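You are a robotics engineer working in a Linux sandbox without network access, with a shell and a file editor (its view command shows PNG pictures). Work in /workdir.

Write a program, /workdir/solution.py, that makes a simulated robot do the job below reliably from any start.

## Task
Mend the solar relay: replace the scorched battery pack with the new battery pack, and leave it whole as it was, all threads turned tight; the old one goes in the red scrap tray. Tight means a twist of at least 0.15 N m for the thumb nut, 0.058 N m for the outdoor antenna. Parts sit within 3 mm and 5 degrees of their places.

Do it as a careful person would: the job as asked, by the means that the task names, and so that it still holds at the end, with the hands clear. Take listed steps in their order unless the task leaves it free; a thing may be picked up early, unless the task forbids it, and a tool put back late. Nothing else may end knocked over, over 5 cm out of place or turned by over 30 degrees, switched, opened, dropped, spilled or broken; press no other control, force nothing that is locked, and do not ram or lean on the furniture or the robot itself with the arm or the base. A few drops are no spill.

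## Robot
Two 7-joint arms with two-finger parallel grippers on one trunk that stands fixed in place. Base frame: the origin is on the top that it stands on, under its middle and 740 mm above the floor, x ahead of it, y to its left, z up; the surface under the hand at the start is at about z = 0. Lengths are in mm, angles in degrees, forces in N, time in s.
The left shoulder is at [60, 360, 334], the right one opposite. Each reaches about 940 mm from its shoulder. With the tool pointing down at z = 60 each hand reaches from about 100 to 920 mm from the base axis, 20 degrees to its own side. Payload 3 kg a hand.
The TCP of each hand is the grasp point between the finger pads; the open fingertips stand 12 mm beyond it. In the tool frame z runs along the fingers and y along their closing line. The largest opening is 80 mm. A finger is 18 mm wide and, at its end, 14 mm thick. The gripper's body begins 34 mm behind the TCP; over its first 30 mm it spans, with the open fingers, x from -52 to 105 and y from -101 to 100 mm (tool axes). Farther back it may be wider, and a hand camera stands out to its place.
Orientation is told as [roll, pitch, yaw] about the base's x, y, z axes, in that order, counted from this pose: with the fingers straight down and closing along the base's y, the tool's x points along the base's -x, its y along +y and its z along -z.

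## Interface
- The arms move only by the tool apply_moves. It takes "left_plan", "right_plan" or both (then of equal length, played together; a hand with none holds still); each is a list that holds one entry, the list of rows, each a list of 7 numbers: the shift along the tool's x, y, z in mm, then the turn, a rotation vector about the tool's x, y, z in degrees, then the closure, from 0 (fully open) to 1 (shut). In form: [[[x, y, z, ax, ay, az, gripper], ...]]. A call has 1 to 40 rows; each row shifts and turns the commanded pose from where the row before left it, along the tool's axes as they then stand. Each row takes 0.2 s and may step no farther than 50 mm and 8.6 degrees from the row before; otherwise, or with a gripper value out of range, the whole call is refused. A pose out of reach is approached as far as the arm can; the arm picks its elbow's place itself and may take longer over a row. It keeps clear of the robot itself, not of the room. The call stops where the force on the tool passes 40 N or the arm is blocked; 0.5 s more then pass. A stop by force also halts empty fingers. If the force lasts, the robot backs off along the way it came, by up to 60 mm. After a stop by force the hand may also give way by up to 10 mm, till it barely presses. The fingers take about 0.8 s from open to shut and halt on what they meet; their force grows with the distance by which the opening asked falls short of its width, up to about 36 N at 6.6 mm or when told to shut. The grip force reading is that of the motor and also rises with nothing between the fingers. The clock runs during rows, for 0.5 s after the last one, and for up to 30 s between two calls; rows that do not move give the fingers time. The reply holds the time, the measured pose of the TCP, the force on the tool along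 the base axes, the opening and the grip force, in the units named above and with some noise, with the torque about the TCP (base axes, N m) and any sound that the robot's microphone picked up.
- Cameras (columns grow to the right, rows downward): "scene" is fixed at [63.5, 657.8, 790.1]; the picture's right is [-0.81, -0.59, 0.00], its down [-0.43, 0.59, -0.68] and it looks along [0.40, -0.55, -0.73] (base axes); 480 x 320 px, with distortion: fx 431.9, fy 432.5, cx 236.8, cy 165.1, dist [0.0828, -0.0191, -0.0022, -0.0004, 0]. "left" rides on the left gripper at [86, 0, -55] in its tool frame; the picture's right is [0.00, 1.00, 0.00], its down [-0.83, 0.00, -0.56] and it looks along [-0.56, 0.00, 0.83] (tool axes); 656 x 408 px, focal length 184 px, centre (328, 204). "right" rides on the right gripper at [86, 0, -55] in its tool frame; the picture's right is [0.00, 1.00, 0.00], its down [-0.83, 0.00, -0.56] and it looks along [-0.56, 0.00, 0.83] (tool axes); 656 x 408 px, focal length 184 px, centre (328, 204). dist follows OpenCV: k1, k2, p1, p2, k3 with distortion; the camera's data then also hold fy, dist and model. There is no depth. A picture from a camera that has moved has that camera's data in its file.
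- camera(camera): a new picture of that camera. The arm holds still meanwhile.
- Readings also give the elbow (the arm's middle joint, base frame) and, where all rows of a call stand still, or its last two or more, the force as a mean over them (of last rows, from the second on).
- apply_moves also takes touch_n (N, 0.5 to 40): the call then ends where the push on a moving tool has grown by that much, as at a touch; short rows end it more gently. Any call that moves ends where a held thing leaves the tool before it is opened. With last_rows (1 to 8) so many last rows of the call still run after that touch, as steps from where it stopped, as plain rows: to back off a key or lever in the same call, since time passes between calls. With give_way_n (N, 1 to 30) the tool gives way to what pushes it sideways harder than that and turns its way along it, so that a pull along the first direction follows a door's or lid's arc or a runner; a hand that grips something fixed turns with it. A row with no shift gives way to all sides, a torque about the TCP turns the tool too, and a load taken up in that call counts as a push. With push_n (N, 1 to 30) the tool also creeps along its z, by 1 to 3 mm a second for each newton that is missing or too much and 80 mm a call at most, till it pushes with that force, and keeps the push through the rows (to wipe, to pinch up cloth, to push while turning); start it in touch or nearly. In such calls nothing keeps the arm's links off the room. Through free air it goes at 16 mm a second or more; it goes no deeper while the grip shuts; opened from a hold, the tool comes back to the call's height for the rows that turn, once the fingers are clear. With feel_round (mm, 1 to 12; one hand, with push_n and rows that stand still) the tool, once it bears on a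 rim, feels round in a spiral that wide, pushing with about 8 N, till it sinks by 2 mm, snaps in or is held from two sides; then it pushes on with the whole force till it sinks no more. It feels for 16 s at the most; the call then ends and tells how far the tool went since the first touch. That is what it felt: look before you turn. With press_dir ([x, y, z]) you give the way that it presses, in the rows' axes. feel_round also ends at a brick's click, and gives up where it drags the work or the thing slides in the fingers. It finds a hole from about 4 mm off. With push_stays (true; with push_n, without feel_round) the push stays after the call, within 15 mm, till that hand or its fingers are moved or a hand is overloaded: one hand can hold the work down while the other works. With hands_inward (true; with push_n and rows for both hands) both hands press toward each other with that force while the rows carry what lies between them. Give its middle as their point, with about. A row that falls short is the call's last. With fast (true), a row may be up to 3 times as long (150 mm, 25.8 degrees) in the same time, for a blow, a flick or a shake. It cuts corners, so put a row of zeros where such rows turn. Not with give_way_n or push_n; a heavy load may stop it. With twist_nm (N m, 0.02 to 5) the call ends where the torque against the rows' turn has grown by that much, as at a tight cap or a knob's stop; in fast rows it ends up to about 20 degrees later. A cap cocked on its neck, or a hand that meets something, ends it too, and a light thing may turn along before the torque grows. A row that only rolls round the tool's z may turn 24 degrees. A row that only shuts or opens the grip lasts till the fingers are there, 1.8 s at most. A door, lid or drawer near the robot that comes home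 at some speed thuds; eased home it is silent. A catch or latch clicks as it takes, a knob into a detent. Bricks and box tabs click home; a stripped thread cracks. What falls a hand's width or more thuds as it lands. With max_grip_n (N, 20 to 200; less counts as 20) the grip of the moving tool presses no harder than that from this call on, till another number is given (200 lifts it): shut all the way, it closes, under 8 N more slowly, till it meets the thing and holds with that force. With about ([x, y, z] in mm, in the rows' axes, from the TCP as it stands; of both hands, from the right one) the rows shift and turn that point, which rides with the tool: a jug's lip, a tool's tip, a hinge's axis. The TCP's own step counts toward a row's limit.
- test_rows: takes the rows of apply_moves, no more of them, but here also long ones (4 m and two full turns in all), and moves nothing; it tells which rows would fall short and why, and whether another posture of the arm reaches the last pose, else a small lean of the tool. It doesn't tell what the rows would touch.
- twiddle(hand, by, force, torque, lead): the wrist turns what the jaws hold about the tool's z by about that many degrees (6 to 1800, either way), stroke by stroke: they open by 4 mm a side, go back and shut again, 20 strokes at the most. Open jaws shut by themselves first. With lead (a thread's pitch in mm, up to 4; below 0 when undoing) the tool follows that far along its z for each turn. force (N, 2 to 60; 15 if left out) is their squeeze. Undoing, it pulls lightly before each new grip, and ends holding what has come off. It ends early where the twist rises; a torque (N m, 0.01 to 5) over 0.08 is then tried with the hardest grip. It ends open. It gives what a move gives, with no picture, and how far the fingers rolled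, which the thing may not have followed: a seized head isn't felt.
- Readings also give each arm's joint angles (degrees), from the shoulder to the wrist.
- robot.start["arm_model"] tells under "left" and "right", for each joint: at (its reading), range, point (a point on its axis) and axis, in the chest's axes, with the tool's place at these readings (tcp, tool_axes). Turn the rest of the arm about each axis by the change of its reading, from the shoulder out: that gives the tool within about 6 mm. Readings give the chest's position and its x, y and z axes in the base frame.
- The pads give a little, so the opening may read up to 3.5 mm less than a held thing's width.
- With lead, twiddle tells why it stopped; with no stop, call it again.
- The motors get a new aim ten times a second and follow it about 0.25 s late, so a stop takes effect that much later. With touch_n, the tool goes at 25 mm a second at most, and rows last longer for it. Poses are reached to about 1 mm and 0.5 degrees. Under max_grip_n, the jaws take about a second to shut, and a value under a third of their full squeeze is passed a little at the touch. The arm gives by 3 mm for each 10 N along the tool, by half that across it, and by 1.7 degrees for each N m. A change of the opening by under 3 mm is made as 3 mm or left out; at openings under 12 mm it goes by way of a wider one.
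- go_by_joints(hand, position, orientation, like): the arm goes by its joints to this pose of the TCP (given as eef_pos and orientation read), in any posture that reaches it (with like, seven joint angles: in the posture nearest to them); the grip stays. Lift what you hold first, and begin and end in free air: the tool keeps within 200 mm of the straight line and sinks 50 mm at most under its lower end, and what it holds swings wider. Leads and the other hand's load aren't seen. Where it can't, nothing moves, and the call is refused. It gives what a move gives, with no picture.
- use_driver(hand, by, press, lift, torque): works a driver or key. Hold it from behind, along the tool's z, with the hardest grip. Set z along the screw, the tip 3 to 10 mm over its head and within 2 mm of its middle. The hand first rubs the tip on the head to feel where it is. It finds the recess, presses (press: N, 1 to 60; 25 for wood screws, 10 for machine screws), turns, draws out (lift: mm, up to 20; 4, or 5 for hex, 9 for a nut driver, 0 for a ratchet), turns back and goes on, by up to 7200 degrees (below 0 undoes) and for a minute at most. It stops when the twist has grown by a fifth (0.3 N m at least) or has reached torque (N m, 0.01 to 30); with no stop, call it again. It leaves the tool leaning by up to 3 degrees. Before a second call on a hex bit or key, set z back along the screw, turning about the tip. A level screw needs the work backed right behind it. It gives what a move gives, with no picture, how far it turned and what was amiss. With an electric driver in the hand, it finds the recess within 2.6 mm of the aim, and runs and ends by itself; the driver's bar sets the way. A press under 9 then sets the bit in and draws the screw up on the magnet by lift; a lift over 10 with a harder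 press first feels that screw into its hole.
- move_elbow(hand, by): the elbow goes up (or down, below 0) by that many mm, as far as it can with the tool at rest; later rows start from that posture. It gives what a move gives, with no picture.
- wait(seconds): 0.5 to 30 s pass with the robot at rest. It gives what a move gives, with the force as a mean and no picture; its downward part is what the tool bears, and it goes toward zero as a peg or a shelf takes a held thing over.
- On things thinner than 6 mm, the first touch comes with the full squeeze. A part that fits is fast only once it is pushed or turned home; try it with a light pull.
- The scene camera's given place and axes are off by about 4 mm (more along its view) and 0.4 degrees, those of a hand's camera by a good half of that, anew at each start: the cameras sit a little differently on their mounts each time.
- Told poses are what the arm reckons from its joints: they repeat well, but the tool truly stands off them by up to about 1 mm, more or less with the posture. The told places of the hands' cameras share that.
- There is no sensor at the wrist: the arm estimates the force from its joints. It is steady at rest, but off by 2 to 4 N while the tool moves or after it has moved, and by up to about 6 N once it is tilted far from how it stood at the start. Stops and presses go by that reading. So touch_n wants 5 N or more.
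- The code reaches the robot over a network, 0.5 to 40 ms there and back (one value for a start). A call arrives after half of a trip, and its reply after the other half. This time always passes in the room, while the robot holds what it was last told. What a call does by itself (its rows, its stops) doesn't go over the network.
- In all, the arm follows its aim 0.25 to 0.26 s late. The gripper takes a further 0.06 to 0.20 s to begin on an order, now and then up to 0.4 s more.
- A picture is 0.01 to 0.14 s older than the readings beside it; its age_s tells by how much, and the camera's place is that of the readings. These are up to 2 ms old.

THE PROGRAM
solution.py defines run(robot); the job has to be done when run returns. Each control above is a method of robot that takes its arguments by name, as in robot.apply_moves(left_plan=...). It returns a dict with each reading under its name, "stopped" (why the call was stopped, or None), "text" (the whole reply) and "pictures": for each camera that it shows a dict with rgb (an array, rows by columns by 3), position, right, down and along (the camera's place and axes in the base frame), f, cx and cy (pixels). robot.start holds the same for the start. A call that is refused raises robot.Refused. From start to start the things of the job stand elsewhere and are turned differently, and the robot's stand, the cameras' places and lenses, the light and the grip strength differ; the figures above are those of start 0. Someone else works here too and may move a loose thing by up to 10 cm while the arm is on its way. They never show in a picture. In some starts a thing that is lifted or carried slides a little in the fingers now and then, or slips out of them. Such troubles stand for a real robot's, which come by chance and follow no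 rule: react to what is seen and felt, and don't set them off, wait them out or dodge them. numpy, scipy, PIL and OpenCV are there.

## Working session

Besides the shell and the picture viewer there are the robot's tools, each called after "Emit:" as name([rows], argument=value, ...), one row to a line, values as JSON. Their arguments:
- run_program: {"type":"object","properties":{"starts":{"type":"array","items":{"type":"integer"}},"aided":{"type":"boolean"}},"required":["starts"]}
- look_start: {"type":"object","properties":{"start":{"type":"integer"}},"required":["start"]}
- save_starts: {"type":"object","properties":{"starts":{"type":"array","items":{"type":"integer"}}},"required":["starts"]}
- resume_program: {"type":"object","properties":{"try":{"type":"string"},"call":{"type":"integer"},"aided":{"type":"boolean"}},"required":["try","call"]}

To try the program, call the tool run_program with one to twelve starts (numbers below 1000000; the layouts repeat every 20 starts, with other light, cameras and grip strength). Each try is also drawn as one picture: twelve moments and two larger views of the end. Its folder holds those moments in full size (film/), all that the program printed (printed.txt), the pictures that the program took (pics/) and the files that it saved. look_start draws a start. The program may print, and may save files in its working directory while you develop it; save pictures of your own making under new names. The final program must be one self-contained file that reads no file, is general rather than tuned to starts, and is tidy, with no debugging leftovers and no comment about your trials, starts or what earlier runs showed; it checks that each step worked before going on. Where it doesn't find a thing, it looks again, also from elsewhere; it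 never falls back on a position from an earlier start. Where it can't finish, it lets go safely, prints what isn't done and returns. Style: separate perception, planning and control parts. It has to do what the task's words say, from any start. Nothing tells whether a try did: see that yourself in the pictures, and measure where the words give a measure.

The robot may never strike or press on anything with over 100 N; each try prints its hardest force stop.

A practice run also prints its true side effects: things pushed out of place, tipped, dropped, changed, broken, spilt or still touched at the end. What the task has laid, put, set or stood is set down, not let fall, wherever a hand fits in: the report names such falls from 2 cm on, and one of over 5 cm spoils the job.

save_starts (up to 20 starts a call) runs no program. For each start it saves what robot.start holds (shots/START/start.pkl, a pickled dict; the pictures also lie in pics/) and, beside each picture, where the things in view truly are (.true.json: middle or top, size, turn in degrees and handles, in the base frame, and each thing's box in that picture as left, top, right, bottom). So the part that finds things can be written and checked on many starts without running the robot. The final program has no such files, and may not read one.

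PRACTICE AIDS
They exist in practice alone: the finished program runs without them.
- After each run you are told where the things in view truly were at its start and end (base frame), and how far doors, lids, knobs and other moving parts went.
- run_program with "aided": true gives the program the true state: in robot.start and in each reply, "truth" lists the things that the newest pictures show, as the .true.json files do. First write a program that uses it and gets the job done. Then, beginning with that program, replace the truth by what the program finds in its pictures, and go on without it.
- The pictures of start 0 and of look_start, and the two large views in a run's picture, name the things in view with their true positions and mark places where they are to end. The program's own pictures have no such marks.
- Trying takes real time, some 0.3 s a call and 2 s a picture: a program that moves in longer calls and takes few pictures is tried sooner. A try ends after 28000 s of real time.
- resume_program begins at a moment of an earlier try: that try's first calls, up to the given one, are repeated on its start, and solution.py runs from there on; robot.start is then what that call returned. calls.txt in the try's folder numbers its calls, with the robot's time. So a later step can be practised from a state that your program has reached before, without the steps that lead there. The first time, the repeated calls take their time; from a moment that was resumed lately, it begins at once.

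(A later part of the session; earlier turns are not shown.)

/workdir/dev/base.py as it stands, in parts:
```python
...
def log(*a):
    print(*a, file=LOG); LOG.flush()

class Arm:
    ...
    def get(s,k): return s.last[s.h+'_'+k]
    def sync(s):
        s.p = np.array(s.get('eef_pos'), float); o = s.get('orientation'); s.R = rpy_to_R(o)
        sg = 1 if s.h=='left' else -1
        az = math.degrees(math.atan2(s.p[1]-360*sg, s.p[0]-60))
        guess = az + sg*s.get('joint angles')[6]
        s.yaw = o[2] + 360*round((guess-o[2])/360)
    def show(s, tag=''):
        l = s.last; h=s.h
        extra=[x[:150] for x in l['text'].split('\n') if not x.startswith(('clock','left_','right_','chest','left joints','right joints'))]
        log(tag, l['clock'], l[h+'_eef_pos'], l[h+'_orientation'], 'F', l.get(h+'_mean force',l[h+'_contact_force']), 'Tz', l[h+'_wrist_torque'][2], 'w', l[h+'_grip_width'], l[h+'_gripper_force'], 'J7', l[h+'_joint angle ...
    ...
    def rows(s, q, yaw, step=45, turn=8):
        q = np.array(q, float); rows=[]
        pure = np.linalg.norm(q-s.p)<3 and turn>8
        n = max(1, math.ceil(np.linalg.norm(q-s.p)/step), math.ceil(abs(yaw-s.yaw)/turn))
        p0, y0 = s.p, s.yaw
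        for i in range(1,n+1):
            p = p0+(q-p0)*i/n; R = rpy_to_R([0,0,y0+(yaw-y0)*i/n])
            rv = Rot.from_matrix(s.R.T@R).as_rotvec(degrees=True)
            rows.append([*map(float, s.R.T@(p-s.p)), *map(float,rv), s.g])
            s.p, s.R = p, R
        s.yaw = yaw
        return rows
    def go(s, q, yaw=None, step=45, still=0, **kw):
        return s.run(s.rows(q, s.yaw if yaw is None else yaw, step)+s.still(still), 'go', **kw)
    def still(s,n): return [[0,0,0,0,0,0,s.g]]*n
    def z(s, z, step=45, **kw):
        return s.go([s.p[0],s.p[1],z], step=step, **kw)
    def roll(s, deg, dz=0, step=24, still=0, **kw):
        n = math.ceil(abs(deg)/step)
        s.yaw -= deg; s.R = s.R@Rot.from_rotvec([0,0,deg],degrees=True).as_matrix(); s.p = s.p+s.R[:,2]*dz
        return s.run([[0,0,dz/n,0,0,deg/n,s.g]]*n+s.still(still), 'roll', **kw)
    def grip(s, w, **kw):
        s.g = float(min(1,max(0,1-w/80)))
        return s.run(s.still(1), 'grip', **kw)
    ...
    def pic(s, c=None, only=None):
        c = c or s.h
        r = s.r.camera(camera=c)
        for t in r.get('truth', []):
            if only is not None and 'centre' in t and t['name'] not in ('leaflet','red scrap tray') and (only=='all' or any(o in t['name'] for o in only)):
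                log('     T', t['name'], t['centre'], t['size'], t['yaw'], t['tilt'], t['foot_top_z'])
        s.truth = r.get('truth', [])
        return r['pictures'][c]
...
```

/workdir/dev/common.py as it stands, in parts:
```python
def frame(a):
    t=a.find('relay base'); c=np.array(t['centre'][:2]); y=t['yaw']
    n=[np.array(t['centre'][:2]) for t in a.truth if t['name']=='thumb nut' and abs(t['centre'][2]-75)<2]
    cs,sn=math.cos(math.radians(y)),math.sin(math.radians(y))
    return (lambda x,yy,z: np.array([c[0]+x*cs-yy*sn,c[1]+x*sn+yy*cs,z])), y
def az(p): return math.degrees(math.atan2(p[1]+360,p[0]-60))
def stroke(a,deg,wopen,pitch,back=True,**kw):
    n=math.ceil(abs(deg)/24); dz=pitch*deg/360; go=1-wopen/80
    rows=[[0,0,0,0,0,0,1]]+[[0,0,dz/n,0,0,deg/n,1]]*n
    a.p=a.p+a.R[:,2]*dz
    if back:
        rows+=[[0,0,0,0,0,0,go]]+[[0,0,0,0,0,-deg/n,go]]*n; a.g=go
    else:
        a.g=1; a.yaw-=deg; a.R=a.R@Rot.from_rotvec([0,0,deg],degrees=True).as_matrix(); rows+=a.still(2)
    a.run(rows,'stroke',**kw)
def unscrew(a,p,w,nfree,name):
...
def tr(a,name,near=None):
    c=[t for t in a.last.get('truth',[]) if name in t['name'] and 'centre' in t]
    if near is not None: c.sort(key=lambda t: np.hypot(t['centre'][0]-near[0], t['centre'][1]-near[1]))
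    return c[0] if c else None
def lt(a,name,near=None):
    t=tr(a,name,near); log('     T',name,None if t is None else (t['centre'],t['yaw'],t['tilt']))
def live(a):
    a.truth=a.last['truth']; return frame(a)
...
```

```bash
cd /workdir && python3 - <<'EOF'
s=open('dev/base.py').read()
s=s.replace("""            rows.append([*map(float, s.R.T@(p-s.p)), *map(float,rv), s.g])
            s.p, s.R = p, R""","""            d = np.round(s.R.T@(p-s.p),1)
            rows.append([*map(float, d), *map(float,rv), s.g])
            s.p, s.R = s.p+s.R@d, R""")
s=s.replace("""        return s.run([[0,0,dz/n,0,0,deg/n,s.g]]*n+s.still(still), 'roll', **kw)""","""        zs=np.diff(np.round(np.linspace(0,dz,n+1),1))
        return s.run([[0,0,float(d),0,0,deg/n,s.g] for d in zs]+s.still(still), 'roll', **kw)""")
s=s.replace("x[:150]","x[:260]")
open('dev/base.py','w').write(s)
s=open('dev/common.py').read()
s=s.replace("rows=[[0,0,0,0,0,0,1]]+[[0,0,dz/n,0,0,deg/n,1]]*n","rows=[[0,0,0,0,0,0,1]]+[[0,0,float(d),0,0,deg/n,1] for d in np.diff(np.round(np.linspace(0,dz,n+1),1))]")
open('dev/common.py','w').write(s)
EOF
cat > dev/e14.py <<'EOF'
def run(robot):
    L = Arm(robot,'left'); a = Arm(robot,'right')
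    L.go([280,670,380],50)
    a.go([400,0,300],20,still=2); a.pic(); F,y=frame(a)
    for loc,w,name,nf,tw in (((44,0,82),32,'nut',7,0.1),((-70,26,138),19,'antenna',3,0.06)):
        F,y=live(a); p=F(*loc)
        unscrew(a,p,w,nf,name)
        F,y=live(a); p=F(*loc); y0=az(p)+190
        a.go([p[0],p[1],a.p[2]],y0,still=2); lt(a,name,p)
        a.z(loc[2]+14); a.z(loc[2]-2,step=2,touch_n=5); lt(a,name,p); a.pic()
        a.yaw=y0
        for k in range(12):
            a.roll(290,0.8,twist_nm=tw); lt(a,name,p); lt(a,'relay base')
            st=a.last['stopped']; a.grip(w); a.go(a.p,y0)
            if st: break
            a.grip(0,max_grip_n=30)
        for k in range(2):
            a.last=robot.twiddle(hand='right',by=120,force=15,torque=2*tw,lead=1); a.show('twiddle'); a.sync(); a.g=1-a.get('grip_width')/80; lt(a,name,p); lt(a,'relay base')
        a.grip(w); a.z(200)
EOF
cat dev/base.py dev/common.py dev/e14.py > solution.py
cat > dev/lg.py <<'EOF'
import re,sys,glob
f=glob.glob(f'runs/{sys.argv[1]}*/log.txt')[0]
L=open(f).read().split('\n')
out=''
for l in L:
    if l.startswith('     T'):
        out+=' | '+re.sub(r'\.0\b','',l[7:])
    else:
        l=re.sub(r'J7 \S+','',l); l=l.replace('the force on the tool changed by as much as was asked; the commanded pose now lies on the row\'s line','TOUCH')
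        out+='\n'+re.sub(r'\[(-?[\d.]+), (-?[\d.]+), (-?[\d.]+)\] F',r'\3 F',l).replace(', ',' ')
o=out.split('\n')
a=int(sys.argv[2]) if len(sys.argv)>2 else 0; b=int(sys.argv[3]) if len(sys.argv)>3 else len(o)
print('\n'.join(o[a:b]))
EOF
```

```text
(no output)
```

Emit:
run_program(starts=[0], aided=true)

```text
start 0: the program ran to its end; ended at 170 s after 73 calls; force stops 0; side effects: none; picture: runs/017_start0/film.png
truly, at the start (base frame, mm): relay base middle [373.0, 83.0, 38.0], turned -167.0 degrees; solar cover middle [373.0, 83.0, 47.0], turned -167.0 degrees; new battery pack middle [346.0, 286.0, 10.0], turned -117.0 degrees; thumb nut middle [416.0, 93.0, 75.0], turned -167.0 degrees; thumb nut middle [330.0, 73.0, 75.0], turned -167.0 degrees; outdoor antenna middle [447.0, 74.0, 115.0], turned -167.0 degrees; red scrap tray top [397.0, -251.0, 4.0], turned -86.0 degrees; leaflet middle [614.0, 207.0, 133.0], turned -82.0 degrees; red scrap tray middle [397.0, -251.0, 12.0], turned -86.0 degrees
truly, at the end (base frame, mm): relay base middle [405.0, 75.0, 38.0], turned -174.0 degrees; solar cover middle [405.0, 75.0, 47.0], turned -174.0 degrees; new battery pack middle [346.0, 286.0, 10.0], turned -117.0 degrees; thumb nut middle [449.0, 79.0, 75.0], turned -174.0 degrees; thumb nut middle [362.0, 70.0, 79.0], turned -45.0 degrees; outdoor antenna middle [435.0, -52.0, 7.0], turned -11.0 degrees; leaflet middle [614.0, 207.0, 133.0], turned -82.0 degrees; red scrap tray middle [397.0, -251.0, 12.0], turned -86.0 degrees
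```

```bash
cd /workdir && python3 dev/lg.py 017
```

```text
go 2.3 [279.9 669.8 379.9] 50.1 F [-0.1 -1.0 -0.7] Tz 0.05 w 80.0 0.0 
go 4.2 [399.9 -0.1 300.1] 20.1 F [-1.37 0.81 0.36] Tz -0.08 w 80.0 0.0 
go 6.4 [330.1 73.0 126.9] -42.0 F [-1.3 0.5 -0.6] Tz -0.04 w 80.0 0.0 
grip 7.9 [329.9 72.9 126.7] -42.0 F [-1.09 0.65 -0.8] Tz -0.04 w 31.6 0.1  | thumb nut [416, 93, 75] [25, 25, 16] -167 0 [67, 83] | thumb nut [330, 73, 75] [25, 25, 16] -167 0 [67, 83]
go 10.2 [329.9 73.0 82.2] -42.0 F [-2.3 -1.5 1.5] Tz -0.02 w 31.6 0.0 
stroke 16.9 [330.2 72.9 82.9] -42.2 F [-1.9 -0.3 2.3] Tz 0.02 w 32.5 0.0 
stroke 23.6 [330.3 73.5 84.2] -42.4 F [-1.7 2.3 1.1] Tz 0.06 w 31.9 0.0 
stroke 30.4 [330.4 73.2 84.2] -42.5 F [-1.0 -0.2 0.3] Tz 0.0 w 31.6 0.0 
stroke 37.1 [330.0 72.9 85.2] -42.4 F [-0.7 -0.9 0.9] Tz 0.08 w 31.9 0.1 
stroke 43.8 [329.3 73.4 86.6] -42.4 F [-2.2 0.0 0.4] Tz 0.04 w 31.6 0.0 
stroke 50.5 [330.2 73.2 86.6] -42.1 F [-1.7 1.2 2.3] Tz -0.07 w 32.2 0.1 
stroke 57.1 [329.7 73.3 87.7] -42.1 F [-0.3 0.7 0.2] Tz 0.02 w 31.9 0.1  | thumb nut [415, 95, 75] [25, 25, 16] -166 0 [67, 83] | thumb nut [330, 73, 80] [25, 25, 16] 49 0 [72, 88]
grip 58.3 [329.6 73.2 87.7] -42.1 F [-0.39 0.26 0.14] Tz 0.05 w 24.6 27.0 
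roll 59.8 [329.4 72.4 87.9] 16.5 F [-3.39 -3.91 2.71] Tz -0.04 w 24.6 26.6 
go 60.9 [329.7 73.3 88.3] 16.1 F [-3.68 -1.82 -3.06] Tz -0.03 w 24.6 27.3 
go 61.6 [329.4 73.3 87.8] 16.1 F [-4.1 -0.7 1.5] Tz -0.01 w 24.6 26.9 
roll 63.1 [329.7 72.9 88.0] 74.0 F [-2.86 -0.04 3.86] Tz -0.03 w 24.6 26.7 
go 64.3 [329.8 72.6 88.2] 74.0 F [-1.35 1.16 -1.66] Tz -0.02 w 24.6 26.8 
go 65.0 [329.7 72.7 88.1] 74.0 F [-2.8 -0.3 4.0] Tz -0.04 w 24.6 27.2 
roll 66.5 [329.7 72.9 88.3] 132.2 F [-2.56 -0.28 1.43] Tz 0.07 w 24.6 27.1 
go 67.6 [329.7 72.8 90.1] 132.2 F [-2.93 0.71 -0.05] Tz 0.04 w 24.6 26.6 
free after 2204 | thumb nut [415, 95, 75] [25, 25, 16] -166 0 [67, 83] | thumb nut [329, 74, 83] [25, 25, 16] -137 0 [75, 91]
go 68.5 [330.1 72.6 119.8] 132.1 F [-0.8 0.0 0.6] Tz 0.05 w 24.6 27.3  | thumb nut [415, 95, 75] [25, 25, 16] -166 0 [67, 83] | thumb nut [330, 73, 113] [25, 25, 16] -137 0 [105, 121]
go 72.5 [328.9 73.4 120.2] -112.0 F [-1.21 -1.09 0.97] Tz -0.1 w 24.6 27.1  | nut ([329, 73, 113], -21, 0)
go 73.2 [329.0 73.1 96.0] -112.1 F [-1.4 -0.5 2.3] Tz 0.07 w 24.6 27.2 
go 74.8 [328.9 73.0 88.0] -112.1 F [-1.3 0.2 2.8] Tz 0.15 w 24.6 27.6  stopped in row 6 (right hand): TOUCH as far along as the tool got | nut ([329, 73, 81], -21, 0)
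roll 78.0 [328.7 73.4 87.5] -41.1 F [-1.8 0.0 1.6] Tz 0.12 w 24.6 27.5  | nut ([329, 73, 80], 50, 0) | relay base ([372, 84, 38], -166, 0)
grip 78.9 [328.7 73.4 87.5] -42.1 F [-0.9 -0.38 1.17] Tz 0.14 w 31.6 0.1 
go 86.9 [329.1 72.9 87.1] -111.3 F [-1.7 0.5 2.3] Tz 0.01 w 31.6 0.1 
grip 88.0 [328.8 73.0 87.2] -111.8 F [-1.99 0.25 2.47] Tz -0.02 w 24.1 27.5 
roll 90.7 [329.1 72.8 86.9] 38.7 F [-2.1 -1.7 4.4] Tz 0.02 w 24.1 26.4  stopped in row 11 (right hand): the torque grew by the amount asked; the commanded pose is now the measured one | nut ([329, 73, 79], -158, 0) | relay base ([372, 84, 38], -166, 0)
grip 91.6 [329.1 72.8 86.8] 38.7 F [-1.67 0.03 2.19] Tz -0.05 w 31.9 0.0 
go 97.5 [329.3 72.9 86.9] -111.4 F [-1.2 0.3 1.2] Tz 0.03 w 31.9 0.0 
twiddle 105.3 [329.5 72.5 86.8] 128.1 F [-1.0 -0.44 1.71] Tz -0.03 w 38.0 0.1  fingers rolled: 120.0 strokes: 2 | nut ([329, 73, 79], 83, 0) | relay base ([372, 84, 38], -166, 0)
twiddle 113.3 [328.4 73.1 86.2] 8.2 F [-0.48 1.11 1.63] Tz -0.02 w 38.0 0.2  fingers rolled: 120.0 strokes: 2 | nut ([329, 73, 79], -37, 0) | relay base ([372, 84, 38], -166, 0)
grip 114.2 [328.4 73.1 86.2] 8.2 F [-0.52 1.15 1.59] Tz -0.02 w 32.2 0.0 
go 115.4 [328.1 72.9 199.8] 8.2 F [-3.0 0.6 1.7] Tz -0.03 w 32.2 0.0 
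go 117.5 [446.9 75.6 183.0] -51.5 F [-2.5 1.3 0.9] Tz -0.08 w 32.2 0.0 
grip 118.6 [447.0 75.6 183.0] -51.6 F [-2.68 0.48 0.98] Tz -0.07 w 19.1 0.1  | outdoor antenna [446, 76, 115] [15, 15, 96] -166 0 [67, 163]
go 120.9 [446.1 75.8 137.7] -51.6 F [-2.2 0.6 1.1] Tz 0.05 w 19.1 0.1 
stroke 127.5 [446.8 75.7 138.7] -52.2 F [-1.5 -2.2 -0.7] Tz -0.01 w 19.7 0.1 
stroke 134.2 [446.9 76.0 139.9] -51.9 F [-1.8 -0.3 2.9] Tz 0.07 w 19.7 0.0 
stroke 141.0 [446.4 76.3 140.3] -51.7 F [-2.0 -1.1 0.4] Tz -0.03 w 19.4 0.1  | outdoor antenna [447, 76, 117] [15, 15, 96] -23 0 [69, 165]
grip 142.3 [446.6 76.0 140.2] -51.7 F [-2.27 -0.88 0.6] Tz -0.03 w 9.6 27.9 
roll 144.6 [446.4 75.8 140.3] 6.6 F [-0.7 0.02 0.69] Tz 0.02 w 9.6 27.6 
go 145.7 [445.9 75.6 140.8] 6.6 F [-2.27 0.2 -3.15] Tz 0.03 w 9.6 28.0 
go 146.4 [446.4 75.5 140.6] 6.6 F [-0.9 0.1 -1.2] Tz 0.04 w 9.6 28.3 
roll 148.0 [447.0 75.7 140.5] 64.4 F [-1.55 -0.55 -0.34] Tz 0.08 w 9.6 27.3 
go 149.1 [445.9 76.2 141.9] 64.3 F [-2.12 -0.95 -2.66] Tz 0.09 w 9.6 27.7 
go 149.8 [446.8 75.5 140.5] 64.3 F [-1.9 -0.4 -0.6] Tz 0.1 w 9.6 27.4 
roll 151.3 [447.2 76.0 140.9] 122.3 F [-0.86 -1.27 2.81] Tz -0.05 w 9.6 27.6 
go 152.4 [445.7 75.3 141.9] 122.3 F [-1.79 -1.1 1.2] Tz -0.02 w 9.6 27.2 
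free after 1044 | outdoor antenna [446, 76, 119] [15, 15, 96] 150 1 [71, 167]
go 153.4 [446.4 75.7 174.5] 122.3 F [-0.4 0.4 -5.6] Tz 0.03 w 9.6 27.6  | outdoor antenna [450, 72, 152] [15, 15, 96] 168 15 [103, 201]
go 158.1 [464.2 55.1 172.9] -124.3 F [-2.39 0.55 0.91] Tz 0.05 w 9.6 27.3  | antenna ([467, 59, 150], -79, 13)
go 158.8 [463.4 55.2 152.5] -124.2 F [-2.1 0.2 2.0] Tz 0.0 w 9.6 26.9 
go 161.2 [463.9 55.7 137.8] -124.2 F [-1.2 -0.6 1.6] Tz -0.02 w 9.6 27.0  stopped in row 8 (right hand): TOUCH as far along as the tool got | antenna ([467, 60, 115], -79, 13)
roll 162.0 [463.8 55.6 138.0] -128.2 F [-2.0 0.0 2.0] Tz -0.11 w 9.6 27.2  stopped in row 2 (right hand): the torque grew by the amount asked; the commanded pose is now the measured one | antenna ([467, 60, 116], -83, 14) | relay base ([405, 75, 38], -174, 0)
grip 162.9 [463.9 55.6 137.8] -128.5 F [-2.38 0.0 2.34] Tz -0.07 w 19.4 0.0  heard: thud
go 163.7 [463.8 55.8 137.8] -124.9 F [-1.4 -0.5 1.5] Tz -0.1 w 19.4 0.0 
twiddle 166.3 [463.8 55.8 137.7] -124.9 F [-1.49 -0.45 1.53] Tz -0.11 w 0.0 28.1  fingers rolled: 0.0 strokes: 0 stopped: the jaws are shut and hold nothing | antenna ([435, -52, 7], -11, 92) | relay base ([405, 75, 38], -174, 0)
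twiddle 168.3 [463.8 55.8 137.7] -124.9 F [-1.48 -0.47 1.52] Tz -0.09 w 0.0 28.3  fingers rolled: 0.0 strokes: 0 stopped: the jaws are shut and hold nothing | antenna ([435, -52, 7], -11, 92) | relay base ([405, 75, 38], -174, 0)
grip 169.2 [463.7 55.8 137.6] -124.9 F [-1.49 -0.48 1.52] Tz -0.1 w 19.1 0.1 
go 170.1 [464.1 55.4 200.5] -124.9 F [-2.5 -1.0 0.9] Tz -0.04 w 19.1 0.1 
```

```bash
cd /workdir && cat > dev/e15.py <<'EOF'
def tz(a,n=3):
    v=[]
    for k in range(n):
        a.last=a.r.wait(seconds=0.5); v.append(a.get('wrist_torque')[2])
    log('   tz',v); return np.mean(v)
def run(robot):
    L = Arm(robot,'left'); a = Arm(robot,'right')
    L.go([280,670,380],50)
    a.go([400,0,300],20,still=2); a.pic(); F,y=frame(a)
    for loc,w,name,nf,tw in (((-70,26,138),19,'antenna',4,0.07),((44,0,82),32,'nut',8,0.2)):
        F,y=live(a); p=F(*loc); y0=az(p)-100
        a.go([p[0],p[1],190],y0); a.grip(w); a.pic(); a.z(p[2],step=15,touch_n=8)
        for k in range(nf): stroke(a,-290,w,1.0,max_grip_n=30); lt(a,name,p)
        stroke(a,-290,w,1.0,back=False); lt(a,name,p)
        z=a.p[2]
        for d in (3,6,10,20): a.z(z+d,still=2); lt(a,name,p)
        F,y=live(a); p=F(*loc); y0=az(p)+190
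        a.go([p[0],p[1],a.p[2]],y0,still=2); lt(a,name,p)
        a.z(loc[2]+14); a.z(loc[2]-2,step=2,touch_n=5); lt(a,name,p); a.pic()
        for k in range(nf+2):
            stroke(a,290,w,1.0 if k<nf else 0,max_grip_n=20); lt(a,name,p); lt(a,'relay base')
        for k in range(3):
            a.grip(0,max_grip_n=200); t0=tz(a); a.roll(25,step=8,still=2); t1=tz(a); a.grip(w); t2=tz(a); log('   TWIST',round(t1-t0,3),round(t1-t2,3)); lt(a,name,p); lt(a,'relay base')
        for k in range(2):
            a.last=robot.twiddle(hand='right',by=60,force=15,torque=tw,lead=1); a.show('twiddle'); a.sync(); a.g=1-a.get('grip_width')/80; lt(a,name,p); lt(a,'relay base')
        a.grip(w); a.z(200)
EOF
cat dev/base.py dev/common.py dev/e15.py > solution.py
```

```text
(no output)
```

Emit:
run_program(starts=[0], aided=true)

```text
start 0: the program ran to its end; ended at 346 s after 137 calls; force stops 0; side effects: none; picture: runs/018_start0/film.png
truly, at the start (base frame, mm): relay base middle [373.0, 83.0, 38.0], turned -167.0 degrees; solar cover middle [373.0, 83.0, 47.0], turned -167.0 degrees; new battery pack middle [346.0, 286.0, 10.0], turned -117.0 degrees; thumb nut middle [416.0, 93.0, 75.0], turned -167.0 degrees; thumb nut middle [330.0, 73.0, 75.0], turned -167.0 degrees; outdoor antenna middle [447.0, 74.0, 115.0], turned -167.0 degrees; red scrap tray top [397.0, -251.0, 4.0], turned -86.0 degrees; leaflet middle [614.0, 207.0, 133.0], turned -82.0 degrees; red scrap tray middle [397.0, -251.0, 12.0], turned -86.0 degrees
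truly, at the end (base frame, mm): relay base middle [358.0, 146.0, 38.0], turned -167.0 degrees; solar cover middle [358.0, 146.0, 47.0], turned -167.0 degrees; new battery pack middle [346.0, 286.0, 10.0], turned -117.0 degrees; thumb nut middle [401.0, 156.0, 75.0], turned -167.0 degrees; thumb nut middle [315.0, 136.0, 75.0], turned -136.0 degrees; outdoor antenna middle [432.0, 136.0, 115.0], turned 175.0 degrees; red scrap tray top [397.0, -251.0, 4.0], turned -86.0 degrees; leaflet middle [614.0, 207.0, 133.0], turned -82.0 degrees; red scrap tray middle [397.0, -251.0, 12.0], turned -86.0 degrees
```

```bash
cd /workdir && python3 dev/lg.py 018 | sed 's/relay base/R/; s/ Tz / T /' | cut -c1-210
```

```text
go 2.2 [280.0 669.8 379.6] 50.0 F [-0.4 -1.2 -1.7] T 0.08 w 80.0 0.0 
go 4.2 [399.9 0.2 300.0] 19.8 F [-1.89 0.53 0.25] T -0.04 w 80.0 0.1 
go 6.5 [446.3 73.5 189.6] -52.0 F [-0.9 -0.1 -0.1] T -0.03 w 80.0 0.0 
grip 8.2 [446.3 73.2 189.4] -51.8 F [-1.15 0.22 0.08] T 0.03 w 19.4 0.0 
go 10.8 [446.7 73.3 137.6] -51.8 F [-2.1 -2.0 2.8] T -0.09 w 19.4 0.1 
stroke 17.5 [447.1 73.7 138.4] -52.3 F [-3.1 0.6 0.9] T 0.06 w 19.7 0.0  | antenna ([447, 74, 116], 123, 0)
stroke 24.2 [446.7 73.2 139.2] -52.1 F [-0.9 -0.3 1.4] T -0.01 w 19.7 0.1  | antenna ([447, 73, 116], 52, 0)
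stroke 31.0 [446.8 73.1 140.6] -52.0 F [-1.9 0.1 1.5] T -0.05 w 19.4 0.0  | antenna ([447, 73, 117], -19, 0)
stroke 37.7 [447.0 73.2 141.0] -52.0 F [-2.7 0.5 1.6] T 0.04 w 19.7 0.1  | antenna ([447, 73, 118], -92, 0)
stroke 41.8 [446.7 73.2 141.4] -121.6 F [-0.43 0.24 0.32] T -0.01 w 9.6 29.8  | antenna ([447, 73, 119], -162, 0)
go 42.9 [446.8 73.1 144.8] -121.6 F [-0.09 -0.09 -0.16] T -0.03 w 9.6 29.7  | antenna ([447, 73, 122], -162, 0)
go 44.0 [446.5 73.3 148.4] -121.6 F [-0.92 -0.52 0.23] T -0.08 w 9.6 29.4  | antenna ([447, 73, 125], -162, 0)
go 45.1 [446.5 73.4 152.1] -121.6 F [-1.17 -0.43 0.02] T -0.03 w 9.6 29.4  | antenna ([447, 73, 129], -162, 0)
go 46.3 [446.7 73.1 161.6] -121.6 F [-0.47 1.07 -0.57] T -0.09 w 9.6 29.3  | antenna ([447, 73, 139], -162, 0)
go 47.4 [446.6 73.2 161.6] -121.6 F [-0.33 1.18 -0.73] T -0.09 w 9.6 29.4  | antenna ([447, 73, 139], -162, 0)
go 48.1 [446.5 73.3 151.7] -121.6 F [0.4 0.4 0.0] T 0.01 w 9.6 29.4 
go 50.1 [447.2 73.7 141.2] -121.6 F [0.1 -1.0 0.9] T 0.1 w 9.6 29.8  stopped in row 7 (right hand): TOUCH as far along as the tool got | antenna ([447, 74, 118], -162, 0)
stroke 56.5 [446.9 74.0 140.7] -121.1 F [-0.3 0.3 1.5] T -0.03 w 19.7 0.1  | antenna ([447, 74, 117], -93, 0) | R ([373, 82, 38], -166, 0)
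stroke 63.8 [446.9 73.5 139.1] -121.4 F [-1.1 1.0 0.0] T 0.07 w 18.8 0.1  | antenna ([447, 74, 116], -17, 0) | R ([373, 82, 38], -166, 0)
stroke 70.5 [446.9 73.2 138.8] -121.4 F [-0.6 -0.8 0.2] T 0.04 w 18.6 0.1  | antenna ([447, 74, 116], 61, 0) | R ([373, 82, 38], -166, 0)
stroke 77.4 [447.4 73.7 138.2] -121.3 F [-2.2 0.7 -0.3] T 0.01 w 19.1 0.1  | antenna ([447, 74, 115], -175, 0) | R ([373, 82, 38], -166, 0)
stroke 84.3 [446.7 73.6 138.1] -121.0 F [-1.5 1.0 3.7] T -0.1 w 19.1 0.1  | antenna ([447, 72, 115], -177, 0) | R ([373, 81, 38], -167, 0)
stroke 91.2 [447.0 73.1 138.2] -121.1 F [-2.5 0.7 0.9] T -0.06 w 19.1 0.0  | antenna ([444, 75, 115], -178, 0) | R ([370, 84, 38], -167, 0)
grip 92.2 [445.6 74.3 138.0] -121.7 F [-4.62 1.98 1.34] T 0.02 w 9.6 35.9 
   tz [0.02 0.01 0.0]
roll 96.9 [446.4 73.7 138.1] -146.4 F [-4.25 -0.68 0.67] T 0.06 w 9.3 35.9 
   tz [0.04 0.03 0.04]
grip 101.0 [446.9 73.2 137.9] -146.5 F [-3.32 -1.34 0.37] T -0.03 w 19.4 0.1 
   tz [-0.04 -0.05 -0.05]
   TWIST 0.027 0.083 | antenna ([446, 74, 115], 174, 0) | R ([373, 86, 38], -169, 0)
grip 105.2 [446.7 73.4 138.0] -146.5 F [-2.97 -1.46 0.53] T -0.06 w 9.6 35.6 
   tz [-0.04 -0.04 0.0]
roll 109.9 [447.6 73.4 138.1] -171.6 F [-0.64 0.97 1.46] T 0.04 w 9.3 36.2 
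   tz [0.02 0.03 0.05]
grip 113.8 [446.9 74.0 137.8] -171.6 F [-0.54 0.75 0.88] T -0.02 w 19.4 0.1 
   tz [-0.02 -0.01 -0.01]
   TWIST 0.06 0.047 | antenna ([446, 73, 115], 173, 0) | R ([373, 86, 38], -169, 0)
grip 117.8 [447.0 73.4 137.6] -171.6 F [-0.15 0.23 1.17] T -0.02 w 9.3 36.2 
   tz [-0.04 -0.03 -0.04]
roll 122.5 [447.4 73.1 137.8] 163.3 F [-0.08 -2.0 1.22] T 0.03 w 9.3 36.0 
   tz [0.03 0.02 0.01]
grip 126.5 [446.8 74.0 137.8] 163.2 F [-1.23 -0.01 1.09] T 0.01 w 19.4 0.1 
   tz [0.01 0.01 0.01]
   TWIST 0.057 0.01 | antenna ([446, 74, 115], 173, 0) | R ([373, 86, 38], -169, 0)
twiddle 140.8 [447.3 73.5 137.5] 162.2 F [-0.49 0.33 0.72] T -0.08 w 17.7 0.2  fingers rolled: 2.0 strokes: 2 stopped: the twist at the wrist rose to the torque asked for | antenna ([447, 74, 115], 173, 0) | R 
twiddle 152.2 [447.5 73.4 137.3] 161.0 F [-1.24 -0.63 1.92] T -0.04 w 17.7 0.1  fingers rolled: 2.0 strokes: 2 stopped: the twist at the wrist rose to the torque asked for | antenna ([447, 74, 115], 173, 0) | R
grip 152.9 [447.5 73.4 137.3] 161.0 F [-1.24 -0.62 1.88] T -0.03 w 17.7 0.1 
go 153.8 [447.5 72.9 200.2] 161.0 F [-0.7 1.3 0.7] T -0.06 w 17.7 0.0 
go 159.6 [329.9 77.9 189.8] -41.5 F [-1.0 1.7 1.0] T -0.05 w 17.7 0.1 
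grip 160.5 [329.6 77.5 189.7] -41.4 F [-0.9 1.39 1.09] T -0.04 w 31.6 0.1 
go 165.3 [330.3 77.6 82.4] -41.4 F [-2.8 0.2 1.2] T 0.03 w 31.6 0.1 
stroke 172.1 [329.3 77.2 82.6] -41.6 F [-1.2 0.2 1.0] T 0.02 w 32.2 0.1  | nut ([329, 77, 76], 112, 0)
stroke 178.8 [330.5 77.5 83.2] -41.7 F [-1.0 0.7 1.0] T -0.05 w 32.5 0.1  | nut ([330, 77, 76], 37, 0)
stroke 185.6 [329.8 77.3 85.0] -41.5 F [-1.9 0.5 1.8] T 0.0 w 31.9 0.0  | nut ([330, 77, 77], -35, 0)
stroke 192.3 [329.6 77.5 85.2] -42.0 F [-0.2 1.0 1.5] T -0.01 w 32.5 0.1  | nut ([329, 77, 78], -111, 0)
stroke 199.0 [329.9 77.1 85.8] -41.7 F [-3.4 0.4 0.4] T 0.08 w 31.9 0.1  | nut ([330, 77, 79], 176, 0)
stroke 205.7 [330.3 77.6 87.4] -41.9 F [-2.3 1.6 -0.6] T 0.07 w 32.2 0.1  | nut ([329, 77, 80], 107, 0)
stroke 212.4 [329.9 77.2 88.1] -41.9 F [-0.1 1.1 0.0] T -0.02 w 32.5 0.0  | nut ([329, 77, 80], 37, 0)
stroke 219.2 [330.3 77.4 88.4] -42.0 F [-1.1 0.1 1.8] T 0.03 w 31.9 0.1  | nut ([329, 78, 81], -35, 0)
stroke 223.3 [328.8 76.6 88.9] -111.0 F [-5.25 -3.23 1.76] T -0.07 w 24.4 26.9  | nut ([329, 78, 82], -103, 0)
go 224.4 [329.6 77.2 91.9] -111.4 F [-1.83 -2.32 0.16] T -0.09 w 24.4 26.9  | nut ([330, 78, 85], -103, 0)
go 225.5 [329.6 77.1 95.6] -111.4 F [-2.06 -1.42 -0.75] T -0.07 w 24.4 27.3  | nut ([330, 78, 88], -103, 0)
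go 226.6 [329.4 77.1 99.3] -111.4 F [-2.55 -0.52 -1.18] T 0.05 w 24.4 27.5  | nut ([330, 78, 92], -103, 0)
go 227.8 [329.6 77.0 108.7] -111.4 F [-0.99 0.64 -0.04] T -0.03 w 24.4 26.9  | nut ([330, 78, 101], -103, 0)
go 228.9 [328.9 76.8 109.1] -111.4 F [-0.99 -0.13 0.87] T -0.05 w 24.4 26.9  | nut ([330, 78, 102], -103, 0)
go 229.6 [328.9 76.9 96.1] -111.4 F [-1.9 -1.2 0.9] T -0.03 w 24.4 26.9 
go 231.2 [328.6 76.4 88.1] -111.4 F [-2.2 -0.1 2.2] T 0.01 w 24.4 26.8  stopped in row 6 (right hand): TOUCH as far along as the tool got | nut ([329, 77, 81], -103, 0)
stroke 237.6 [329.2 76.3 87.2] -111.0 F [-3.0 -0.3 0.6] T 0.0 w 32.2 0.0  | nut ([329, 77, 80], -27, 0) | R ([372, 86, 38], -168, 0)
stroke 244.5 [328.8 76.7 86.6] -110.9 F [-2.2 -0.9 1.3] T -0.06 w 31.6 0.1  | nut ([329, 77, 79], 50, 0) | R ([372, 86, 38], -168, 0)
stroke 251.4 [328.6 76.8 85.5] -110.9 F [-1.4 0.9 1.1] T 0.0 w 32.2 0.2  | nut ([329, 77, 79], 132, 0) | R ([372, 86, 38], -168, 0)
stroke 258.3 [328.8 76.2 85.2] -110.8 F [-2.4 0.1 0.1] T 0.04 w 31.6 0.1  | nut ([329, 77, 78], -157, 0) | R ([372, 86, 38], -168, 0)
stroke 265.2 [329.1 76.6 83.9] -110.8 F [-3.5 1.1 0.3] T -0.07 w 32.2 0.0  | nut ([329, 77, 77], -87, 0) | R ([372, 86, 38], -168, 0)
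stroke 272.3 [328.4 76.7 83.6] -111.1 F [-1.5 0.3 1.7] T -0.01 w 32.5 0.0  | nut ([329, 77, 76], -16, 0) | R ([372, 86, 38], -168, 0)
stroke 279.3 [328.8 76.3 82.2] -111.2 F [-0.4 -0.9 0.7] T -0.02 w 32.5 0.0  | nut ([329, 77, 75], 59, 0) | R ([372, 86, 38], -168, 0)
stroke 285.8 [328.9 76.3 81.6] -110.9 F [-1.6 -0.9 0.7] T -0.03 w 31.9 0.1  | nut ([328, 78, 75], -134, 0) | R ([372, 85, 38], -171, 0)
stroke 292.9 [328.8 76.8 81.7] -110.9 F [-1.6 1.2 0.7] T -0.04 w 31.9 0.0  | nut ([331, 76, 75], -148, 0) | R ([375, 75, 38], 179, 0)
stroke 299.8 [328.3 76.8 81.7] -110.7 F [-1.9 0.6 0.7] T -0.02 w 31.6 0.1  | nut ([306, 138, 75], -134, 0) | R ([348, 149, 38], -165, 0)
grip 300.9 [329.0 76.2 81.8] -111.3 F [-1.66 0.68 0.85] T 0.02 w 0.0 28.3 
   tz [0.02 0.02 0.02]
roll 305.6 [329.3 76.6 81.5] -136.5 F [-2.57 -0.06 0.1] T 0.0 w 0.0 28.5 
   tz [0.01 0.0 0.01]
grip 309.8 [329.3 76.6 81.4] -136.5 F [-2.45 -0.1 0.01] T 0.0 w 31.9 0.1 
   tz [0.0 0.01 0.01]
   TWIST -0.013 0.0 | nut ([306, 138, 75], -134, 0) | R ([348, 149, 38], -165, 0)
grip 313.9 [329.3 76.6 81.4] -136.5 F [-2.47 -0.1 0.03] T 0.0 w 0.0 28.1 
   tz [0.01 0.01 0.0]
roll 318.6 [329.2 76.4 81.6] -161.3 F [-2.52 0.25 1.47] T 0.06 w 0.0 28.4 
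   tz [0.07 0.07 0.05]
grip 322.8 [329.1 76.4 81.5] -161.2 F [-2.5 0.53 1.69] T 0.06 w 31.9 0.0 
   tz [0.05 0.04 0.06]
   TWIST 0.057 0.013 | nut ([315, 136, 75], -136, 0) | R ([358, 146, 38], -167, 0)
grip 326.9 [329.1 76.4 81.5] -161.2 F [-2.48 0.5 1.7] T 0.07 w 0.0 28.3 
   tz [0.07 0.06 0.05]
roll 331.7 [329.1 76.2 81.7] 173.7 F [-0.48 -0.83 1.91] T -0.08 w 0.0 27.5 
   tz [-0.07 -0.07 -0.06]
grip 335.6 [329.1 76.2 81.6] 173.7 F [-0.6 -0.69 1.91] T -0.07 w 31.9 0.1 
   tz [-0.07 -0.07 -0.07]
   TWIST -0.127 0.003 | nut ([315, 136, 75], -136, 0) | R ([358, 146, 38], -167, 0)
twiddle 341.9 [329.1 76.2 81.5] 173.7 F [-0.64 -0.69 1.94] T -0.08 w 0.0 0.0  fingers rolled: 0.0 strokes: 0 stopped: the jaws are shut and hold nothing | nut ([315, 136, 75], -136, 0) | R ([358, 146, 38], -167
twiddle 343.9 [329.1 76.3 81.5] 173.7 F [-0.63 -0.7 1.94] T -0.08 w 0.0 0.0  fingers rolled: 0.0 strokes: 0 stopped: the jaws are shut and hold nothing | nut ([315, 136, 75], -136, 0) | R ([358, 146, 38], -167,
grip 344.8 [329.1 76.3 81.5] 173.7 F [-0.63 -0.67 1.95] T -0.06 w 31.9 0.0 
go 345.9 [328.6 76.6 200.3] 173.7 F [-0.6 -0.8 -1.1] T -0.05 w 31.9 0.1 
```

```bash
cd /workdir && cat > dev/e16.py <<'EOF'
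def rel(a,name,p):
    n=tr(a,name,p); r=tr(a,'relay base')
    log('   REL',name,(n['yaw']-r['yaw']+180)%360-180,'relay',r['centre'][:2],r['yaw'], a.last['clock'], [x for x in a.last['text'].split('\n') if 'roll' in x or 'stopped' in x or 'heard' in x])
def run(robot):
    L = Arm(robot,'left'); a = Arm(robot,'right')
    L.go([280,670,380],50)
    a.go([400,0,300],20,still=2); a.pic(); F,y=frame(a)
    for loc,w,name,tws in (((-70,26,138),19,'antenna',(0.07,0.09,0.09,0.12)),((44,0,82),32,'nut',(0.18,0.2,0.2,0.25))):
        F,y=live(a); p=F(*loc); y0=az(p)+50
        a.go([p[0],p[1],190],y0); a.grip(w); a.pic(); a.z(p[2],step=15,touch_n=8)
        for tw in tws:
            F,y=live(a); p=F(*loc); a.go(p,y0)
            a.grip(0,max_grip_n=200); a.roll(-120,-0.3); a.grip(w); rel(a,name,p)
            a.last=robot.twiddle(hand='right',by=240,force=15,torque=tw,lead=1); a.show('twiddle'); a.sync(); a.g=1-a.get('grip_width')/80; rel(a,name,p)
            a.grip(w)
        a.z(200)
EOF
cat dev/base.py dev/common.py dev/e16.py > solution.py
```

```text
(no output)
```

Emit:
run_program(starts=[0,21,42], aided=true)

```text
start 0: the program ran to its end; ended at 193 s after 61 calls; force stops 0; side effects: none; picture: runs/019_start0/film.png
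truly, at the start (base frame, mm): relay base middle [373.0, 83.0, 38.0], turned -167.0 degrees; solar cover middle [373.0, 83.0, 47.0], turned -167.0 degrees; new battery pack middle [346.0, 286.0, 10.0], turned -117.0 degrees; thumb nut middle [416.0, 93.0, 75.0], turned -167.0 degrees; thumb nut middle [330.0, 73.0, 75.0], turned -167.0 degrees; outdoor antenna middle [447.0, 74.0, 115.0], turned -167.0 degrees; red scrap tray top [397.0, -251.0, 4.0], turned -86.0 degrees; leaflet middle [614.0, 207.0, 133.0], turned -82.0 degrees; red scrap tray middle [397.0, -251.0, 12.0], turned -86.0 degrees
truly, at the end (base frame, mm): relay base middle [372.0, 80.0, 38.0], turned -167.0 degrees; solar cover middle [372.0, 80.0, 47.0], turned -167.0 degrees; new battery pack middle [346.0, 286.0, 10.0], turned -117.0 degrees; thumb nut middle [415.0, 90.0, 75.0], turned -167.0 degrees; thumb nut middle [329.0, 69.0, 75.0], turned 175.0 degrees; outdoor antenna middle [446.0, 70.0, 115.0], turned -175.0 degrees; leaflet middle [614.0, 207.0, 133.0], turned -82.0 degrees; red scrap tray middle [397.0, -251.0, 12.0], turned -86.0 degrees

start 21: the program ran to its end; ended at 208 s after 61 calls; force stops 0; side effects: none; picture: runs/019_start21/film.png
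truly, at the start (base frame, mm): relay base middle [227.0, 111.0, 38.0], turned -117.0 degrees; solar cover middle [227.0, 111.0, 47.0], turned -117.0 degrees; new battery pack middle [385.0, 22.0, 10.0], turned -90.0 degrees; thumb nut middle [247.0, 150.0, 75.0], turned -117.0 degrees; thumb nut middle [207.0, 71.0, 75.0], turned -117.0 degrees; outdoor antenna middle [282.0, 161.0, 115.0], turned -117.0 degrees; red scrap tray top [350.0, -181.0, 4.0], turned -125.0 degrees; leaflet middle [623.0, 146.0, 133.0], turned -81.0 degrees; red scrap tray middle [350.0, -181.0, 12.0], turned -125.0 degrees
truly, at the end (base frame, mm): relay base middle [230.0, 109.0, 38.0], turned -116.0 degrees; solar cover middle [230.0, 109.0, 47.0], turned -116.0 degrees; new battery pack middle [385.0, 22.0, 10.0], turned -90.0 degrees; thumb nut middle [250.0, 149.0, 75.0], turned -116.0 degrees; thumb nut middle [211.0, 70.0, 75.0], turned -138.0 degrees; outdoor antenna middle [285.0, 160.0, 115.0], turned -130.0 degrees; red scrap tray top [350.0, -181.0, 4.0], turned -125.0 degrees; red scrap tray middle [350.0, -181.0, 12.0], turned -125.0 degrees; leaflet middle [623.0, 146.0, 133.0], turned -81.0 degrees

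start 42: the program ran to its end; ended at 208 s after 61 calls; force stops 0; side effects: none; picture: runs/019_start42/film.png
truly, at the start (base frame, mm): relay base middle [278.0, 56.0, 38.0], turned -132.0 degrees; solar cover middle [278.0, 56.0, 47.0], turned -132.0 degrees; new battery pack middle [282.0, 228.0, 10.0], turned 177.0 degrees; thumb nut middle [308.0, 89.0, 75.0], turned -132.0 degrees; thumb nut middle [249.0, 24.0, 75.0], turned -132.0 degrees; outdoor antenna middle [345.0, 91.0, 115.0], turned -132.0 degrees; red scrap tray top [293.0, -167.0, 4.0], turned 145.0 degrees; leaflet middle [567.0, -147.0, 133.0], turned -77.0 degrees
truly, at the end (base frame, mm): relay base middle [277.0, 52.0, 38.0], turned -136.0 degrees; solar cover middle [277.0, 52.0, 47.0], turned -136.0 degrees; new battery pack middle [282.0, 228.0, 10.0], turned 177.0 degrees; thumb nut middle [308.0, 83.0, 75.0], turned -136.0 degrees; thumb nut middle [245.0, 22.0, 75.0], turned -154.0 degrees; outdoor antenna middle [345.0, 82.0, 115.0], turned -139.0 degrees; red scrap tray top [293.0, -167.0, 4.0], turned 145.0 degrees; red scrap tray middle [293.0, -167.0, 12.0], turned 145.0 degrees; leaflet middle [567.0, -147.0, 133.0], turned -77.0 degrees
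```

```bash
cd /workdir && for d in runs/019*; do echo $d; grep REL $d/log.txt | cut -c1-220; done
```

```text
runs/019_start0
   REL antenna 120.0 relay [373.0, 83.0] -167.0 14.8 []
   REL antenna 1.0 relay [373.0, 83.0] -167.0 29.4 ['fingers rolled: 115.0', 'stopped: the twist at the wrist rose to the torque asked for']
   REL antenna 121.0 relay [373.0, 83.0] -167.0 35.4 []
   REL antenna -5.0 relay [373.0, 82.0] -167.0 50.5 ['fingers rolled: 115.0', 'stopped: the twist at the wrist rose to the torque asked for']
   REL antenna 115.0 relay [373.0, 82.0] -167.0 57.1 []
   REL antenna -2.0 relay [373.0, 82.0] -167.0 73.0 ['fingers rolled: 121.0', 'stopped: the twist at the wrist rose to the torque asked for']
   REL antenna 117.0 relay [374.0, 81.0] -166.0 78.8 []
   REL antenna -8.0 relay [374.0, 81.0] -167.0 94.2 ['fingers rolled: 114.0', 'stopped: the twist at the wrist rose to the torque asked for']
   REL nut 121.0 relay [373.0, 82.0] -168.0 107.2 []
   REL nut -7.0 relay [374.0, 81.0] -168.0 124.1 ['fingers rolled: 125.0', 'stopped: the twist at the wrist rose to the torque asked for']
   REL nut 112.0 relay [373.0, 81.0] -167.0 130.8 []
   REL nut -16.0 relay [374.0, 80.0] -167.0 146.4 ['fingers rolled: 114.0', 'stopped: the twist at the wrist rose to the torque asked for']
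   REL nut 104.0 relay [373.0, 80.0] -167.0 153.2 []
   REL nut -16.0 relay [373.0, 80.0] -166.0 168.8 ['fingers rolled: 114.0', 'stopped: the twist at the wrist rose to the torque asked for']
   REL nut 105.0 relay [372.0, 80.0] -166.0 175.0 []
   REL nut -18.0 relay [372.0, 80.0] -167.0 190.7 ['fingers rolled: 114.0', 'stopped: the twist at the wrist rose to the torque asked for']
runs/019_start21
   REL antenna 120.0 relay [228.0, 111.0] -117.0 15.1 []
   REL antenna 0.0 relay [228.0, 111.0] -117.0 30.1 ['fingers rolled: 115.0', 'stopped: the twist at the wrist rose to the torque asked for']
   REL antenna 120.0 relay [228.0, 111.0] -117.0 36.3 []
   REL antenna -7.0 relay [228.0, 111.0] -117.0 51.4 ['fingers rolled: 115.0', 'stopped: the twist at the wrist rose to the torque asked for']
   REL antenna 113.0 relay [229.0, 111.0] -117.0 57.3 []
   REL antenna -3.0 relay [229.0, 111.0] -117.0 73.2 ['fingers rolled: 122.0', 'stopped: the twist at the wrist rose to the torque asked for']
   REL antenna 117.0 relay [229.0, 111.0] -117.0 79.0 []
   REL antenna -13.0 relay [229.0, 111.0] -117.0 101.3 ['fingers rolled: 115.0', 'stopped: the twist at the wrist rose to the torque asked for']
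   REL nut 121.0 relay [230.0, 110.0] -117.0 115.0 []
   REL nut -12.0 relay [230.0, 110.0] -117.0 131.2 ['fingers rolled: 115.0', 'stopped: the twist at the wrist rose to the torque asked for']
   REL nut 104.0 relay [230.0, 110.0] -117.0 137.6 []
   REL nut -13.0 relay [230.0, 110.0] -117.0 152.1 ['fingers rolled: 115.0', 'stopped: the twist at the wrist rose to the torque asked for']
   REL nut 104.0 relay [230.0, 110.0] -116.0 159.0 []
   REL nut -17.0 relay [230.0, 110.0] -116.0 174.2 ['fingers rolled: 115.0', 'stopped: the twist at the wrist rose to the torque asked for']
   REL nut 102.0 relay [230.0, 109.0] -116.0 181.1 []
   REL nut -22.0 relay [230.0, 109.0] -116.0 206.2 ['fingers rolled: 115.0', 'stopped: the twist at the wrist rose to the torque asked for']
runs/019_start42
   REL antenna 120.0 relay [278.0, 56.0] -132.0 16.7 []
   REL antenna 0.0 relay [279.0, 56.0] -132.0 31.5 ['fingers rolled: 115.0', 'stopped: the twist at the wrist rose to the torque asked for']
   REL antenna 120.0 relay [279.0, 56.0] -132.0 37.5 []
   REL antenna -2.0 relay [279.0, 56.0] -132.0 53.2 ['fingers rolled: 115.0', 'stopped: the twist at the wrist rose to the torque asked for']
   REL antenna 118.0 relay [279.0, 56.0] -132.0 59.3 []
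   REL antenna -3.0 relay [279.0, 56.0] -132.0 75.0 ['fingers rolled: 122.0', 'stopped: the twist at the wrist rose to the torque asked for']
   REL antenna 117.0 relay [279.0, 56.0] -132.0 81.1 []
   REL antenna -3.0 relay [279.0, 56.0] -132.0 103.3 ['fingers rolled: 116.0', 'stopped: the twist at the wrist rose to the torque asked for']
   REL nut 120.0 relay [278.0, 55.0] -132.0 117.4 []
   REL nut -12.0 relay [278.0, 55.0] -132.0 133.6 ['fingers rolled: 115.0', 'stopped: the twist at the wrist rose to the torque asked for']
   REL nut 109.0 relay [278.0, 55.0] -132.0 139.2 []
   REL nut -16.0 relay [278.0, 54.0] -132.0 154.5 ['fingers rolled: 115.0', 'stopped: the twist at the wrist rose to the torque asked for']
   REL nut 105.0 relay [277.0, 53.0] -132.0 161.0 []
   REL nut -14.0 relay [277.0, 53.0] -134.0 176.6 ['fingers rolled: 115.0', 'stopped: the twist at the wrist rose to the torque asked for']
   REL nut 107.0 relay [277.0, 53.0] -134.0 183.3 []
   REL nut -18.0 relay [277.0, 52.0] -136.0 205.6 ['fingers rolled: 240.0']
```

```bash
cd /workdir && ls runs/011*/pics runs/012*/pics runs/013*/pics runs/015*/pics | grep -v json | tr '\n' ' '; python3 dev/mont.py 010 3 37 95 169 -s 1 -c 2
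```

```text
runs/011_start0/pics: 172_right.png 177_right.png 182_right.png 184_right.png 186_right.png 188_right.png 190_right.png 195_right.png 197_right.png 199_right.png 206_right.png 209_right.png 211_right.png 213_right.png 215_right.png  runs/012_start0/pics: 216_right.png 217_right.png 221_right.png 224_right.png 226_right.png 230_right.png 234_right.png 239_right.png 243_right.png 247_right.png 250_right.png 252_right.png 257_right.png 262_right.png 265_right.png  runs/013_start0/pics: 272_right.png 274_right.png 276_right.png 278_right.png 280_right.png 282_right.png 284_right.png 288_right.png 292_right.png 294_right.png 298_right.png 300_right.png 303_right.png 305_right.png 307_right.png 309_right.png 312_right.png  runs/015_start0/pics: 319_right.png 322_right.png 327_right.png 329_right.png 356_right.png 361_right.png 363_right.png 386_right.png 391_right.png 398_right.png 404_right.png 406_right.png 429_right.png 434_right.png 457_right.png 460_right.png 465_right.png 467_right.png 
```

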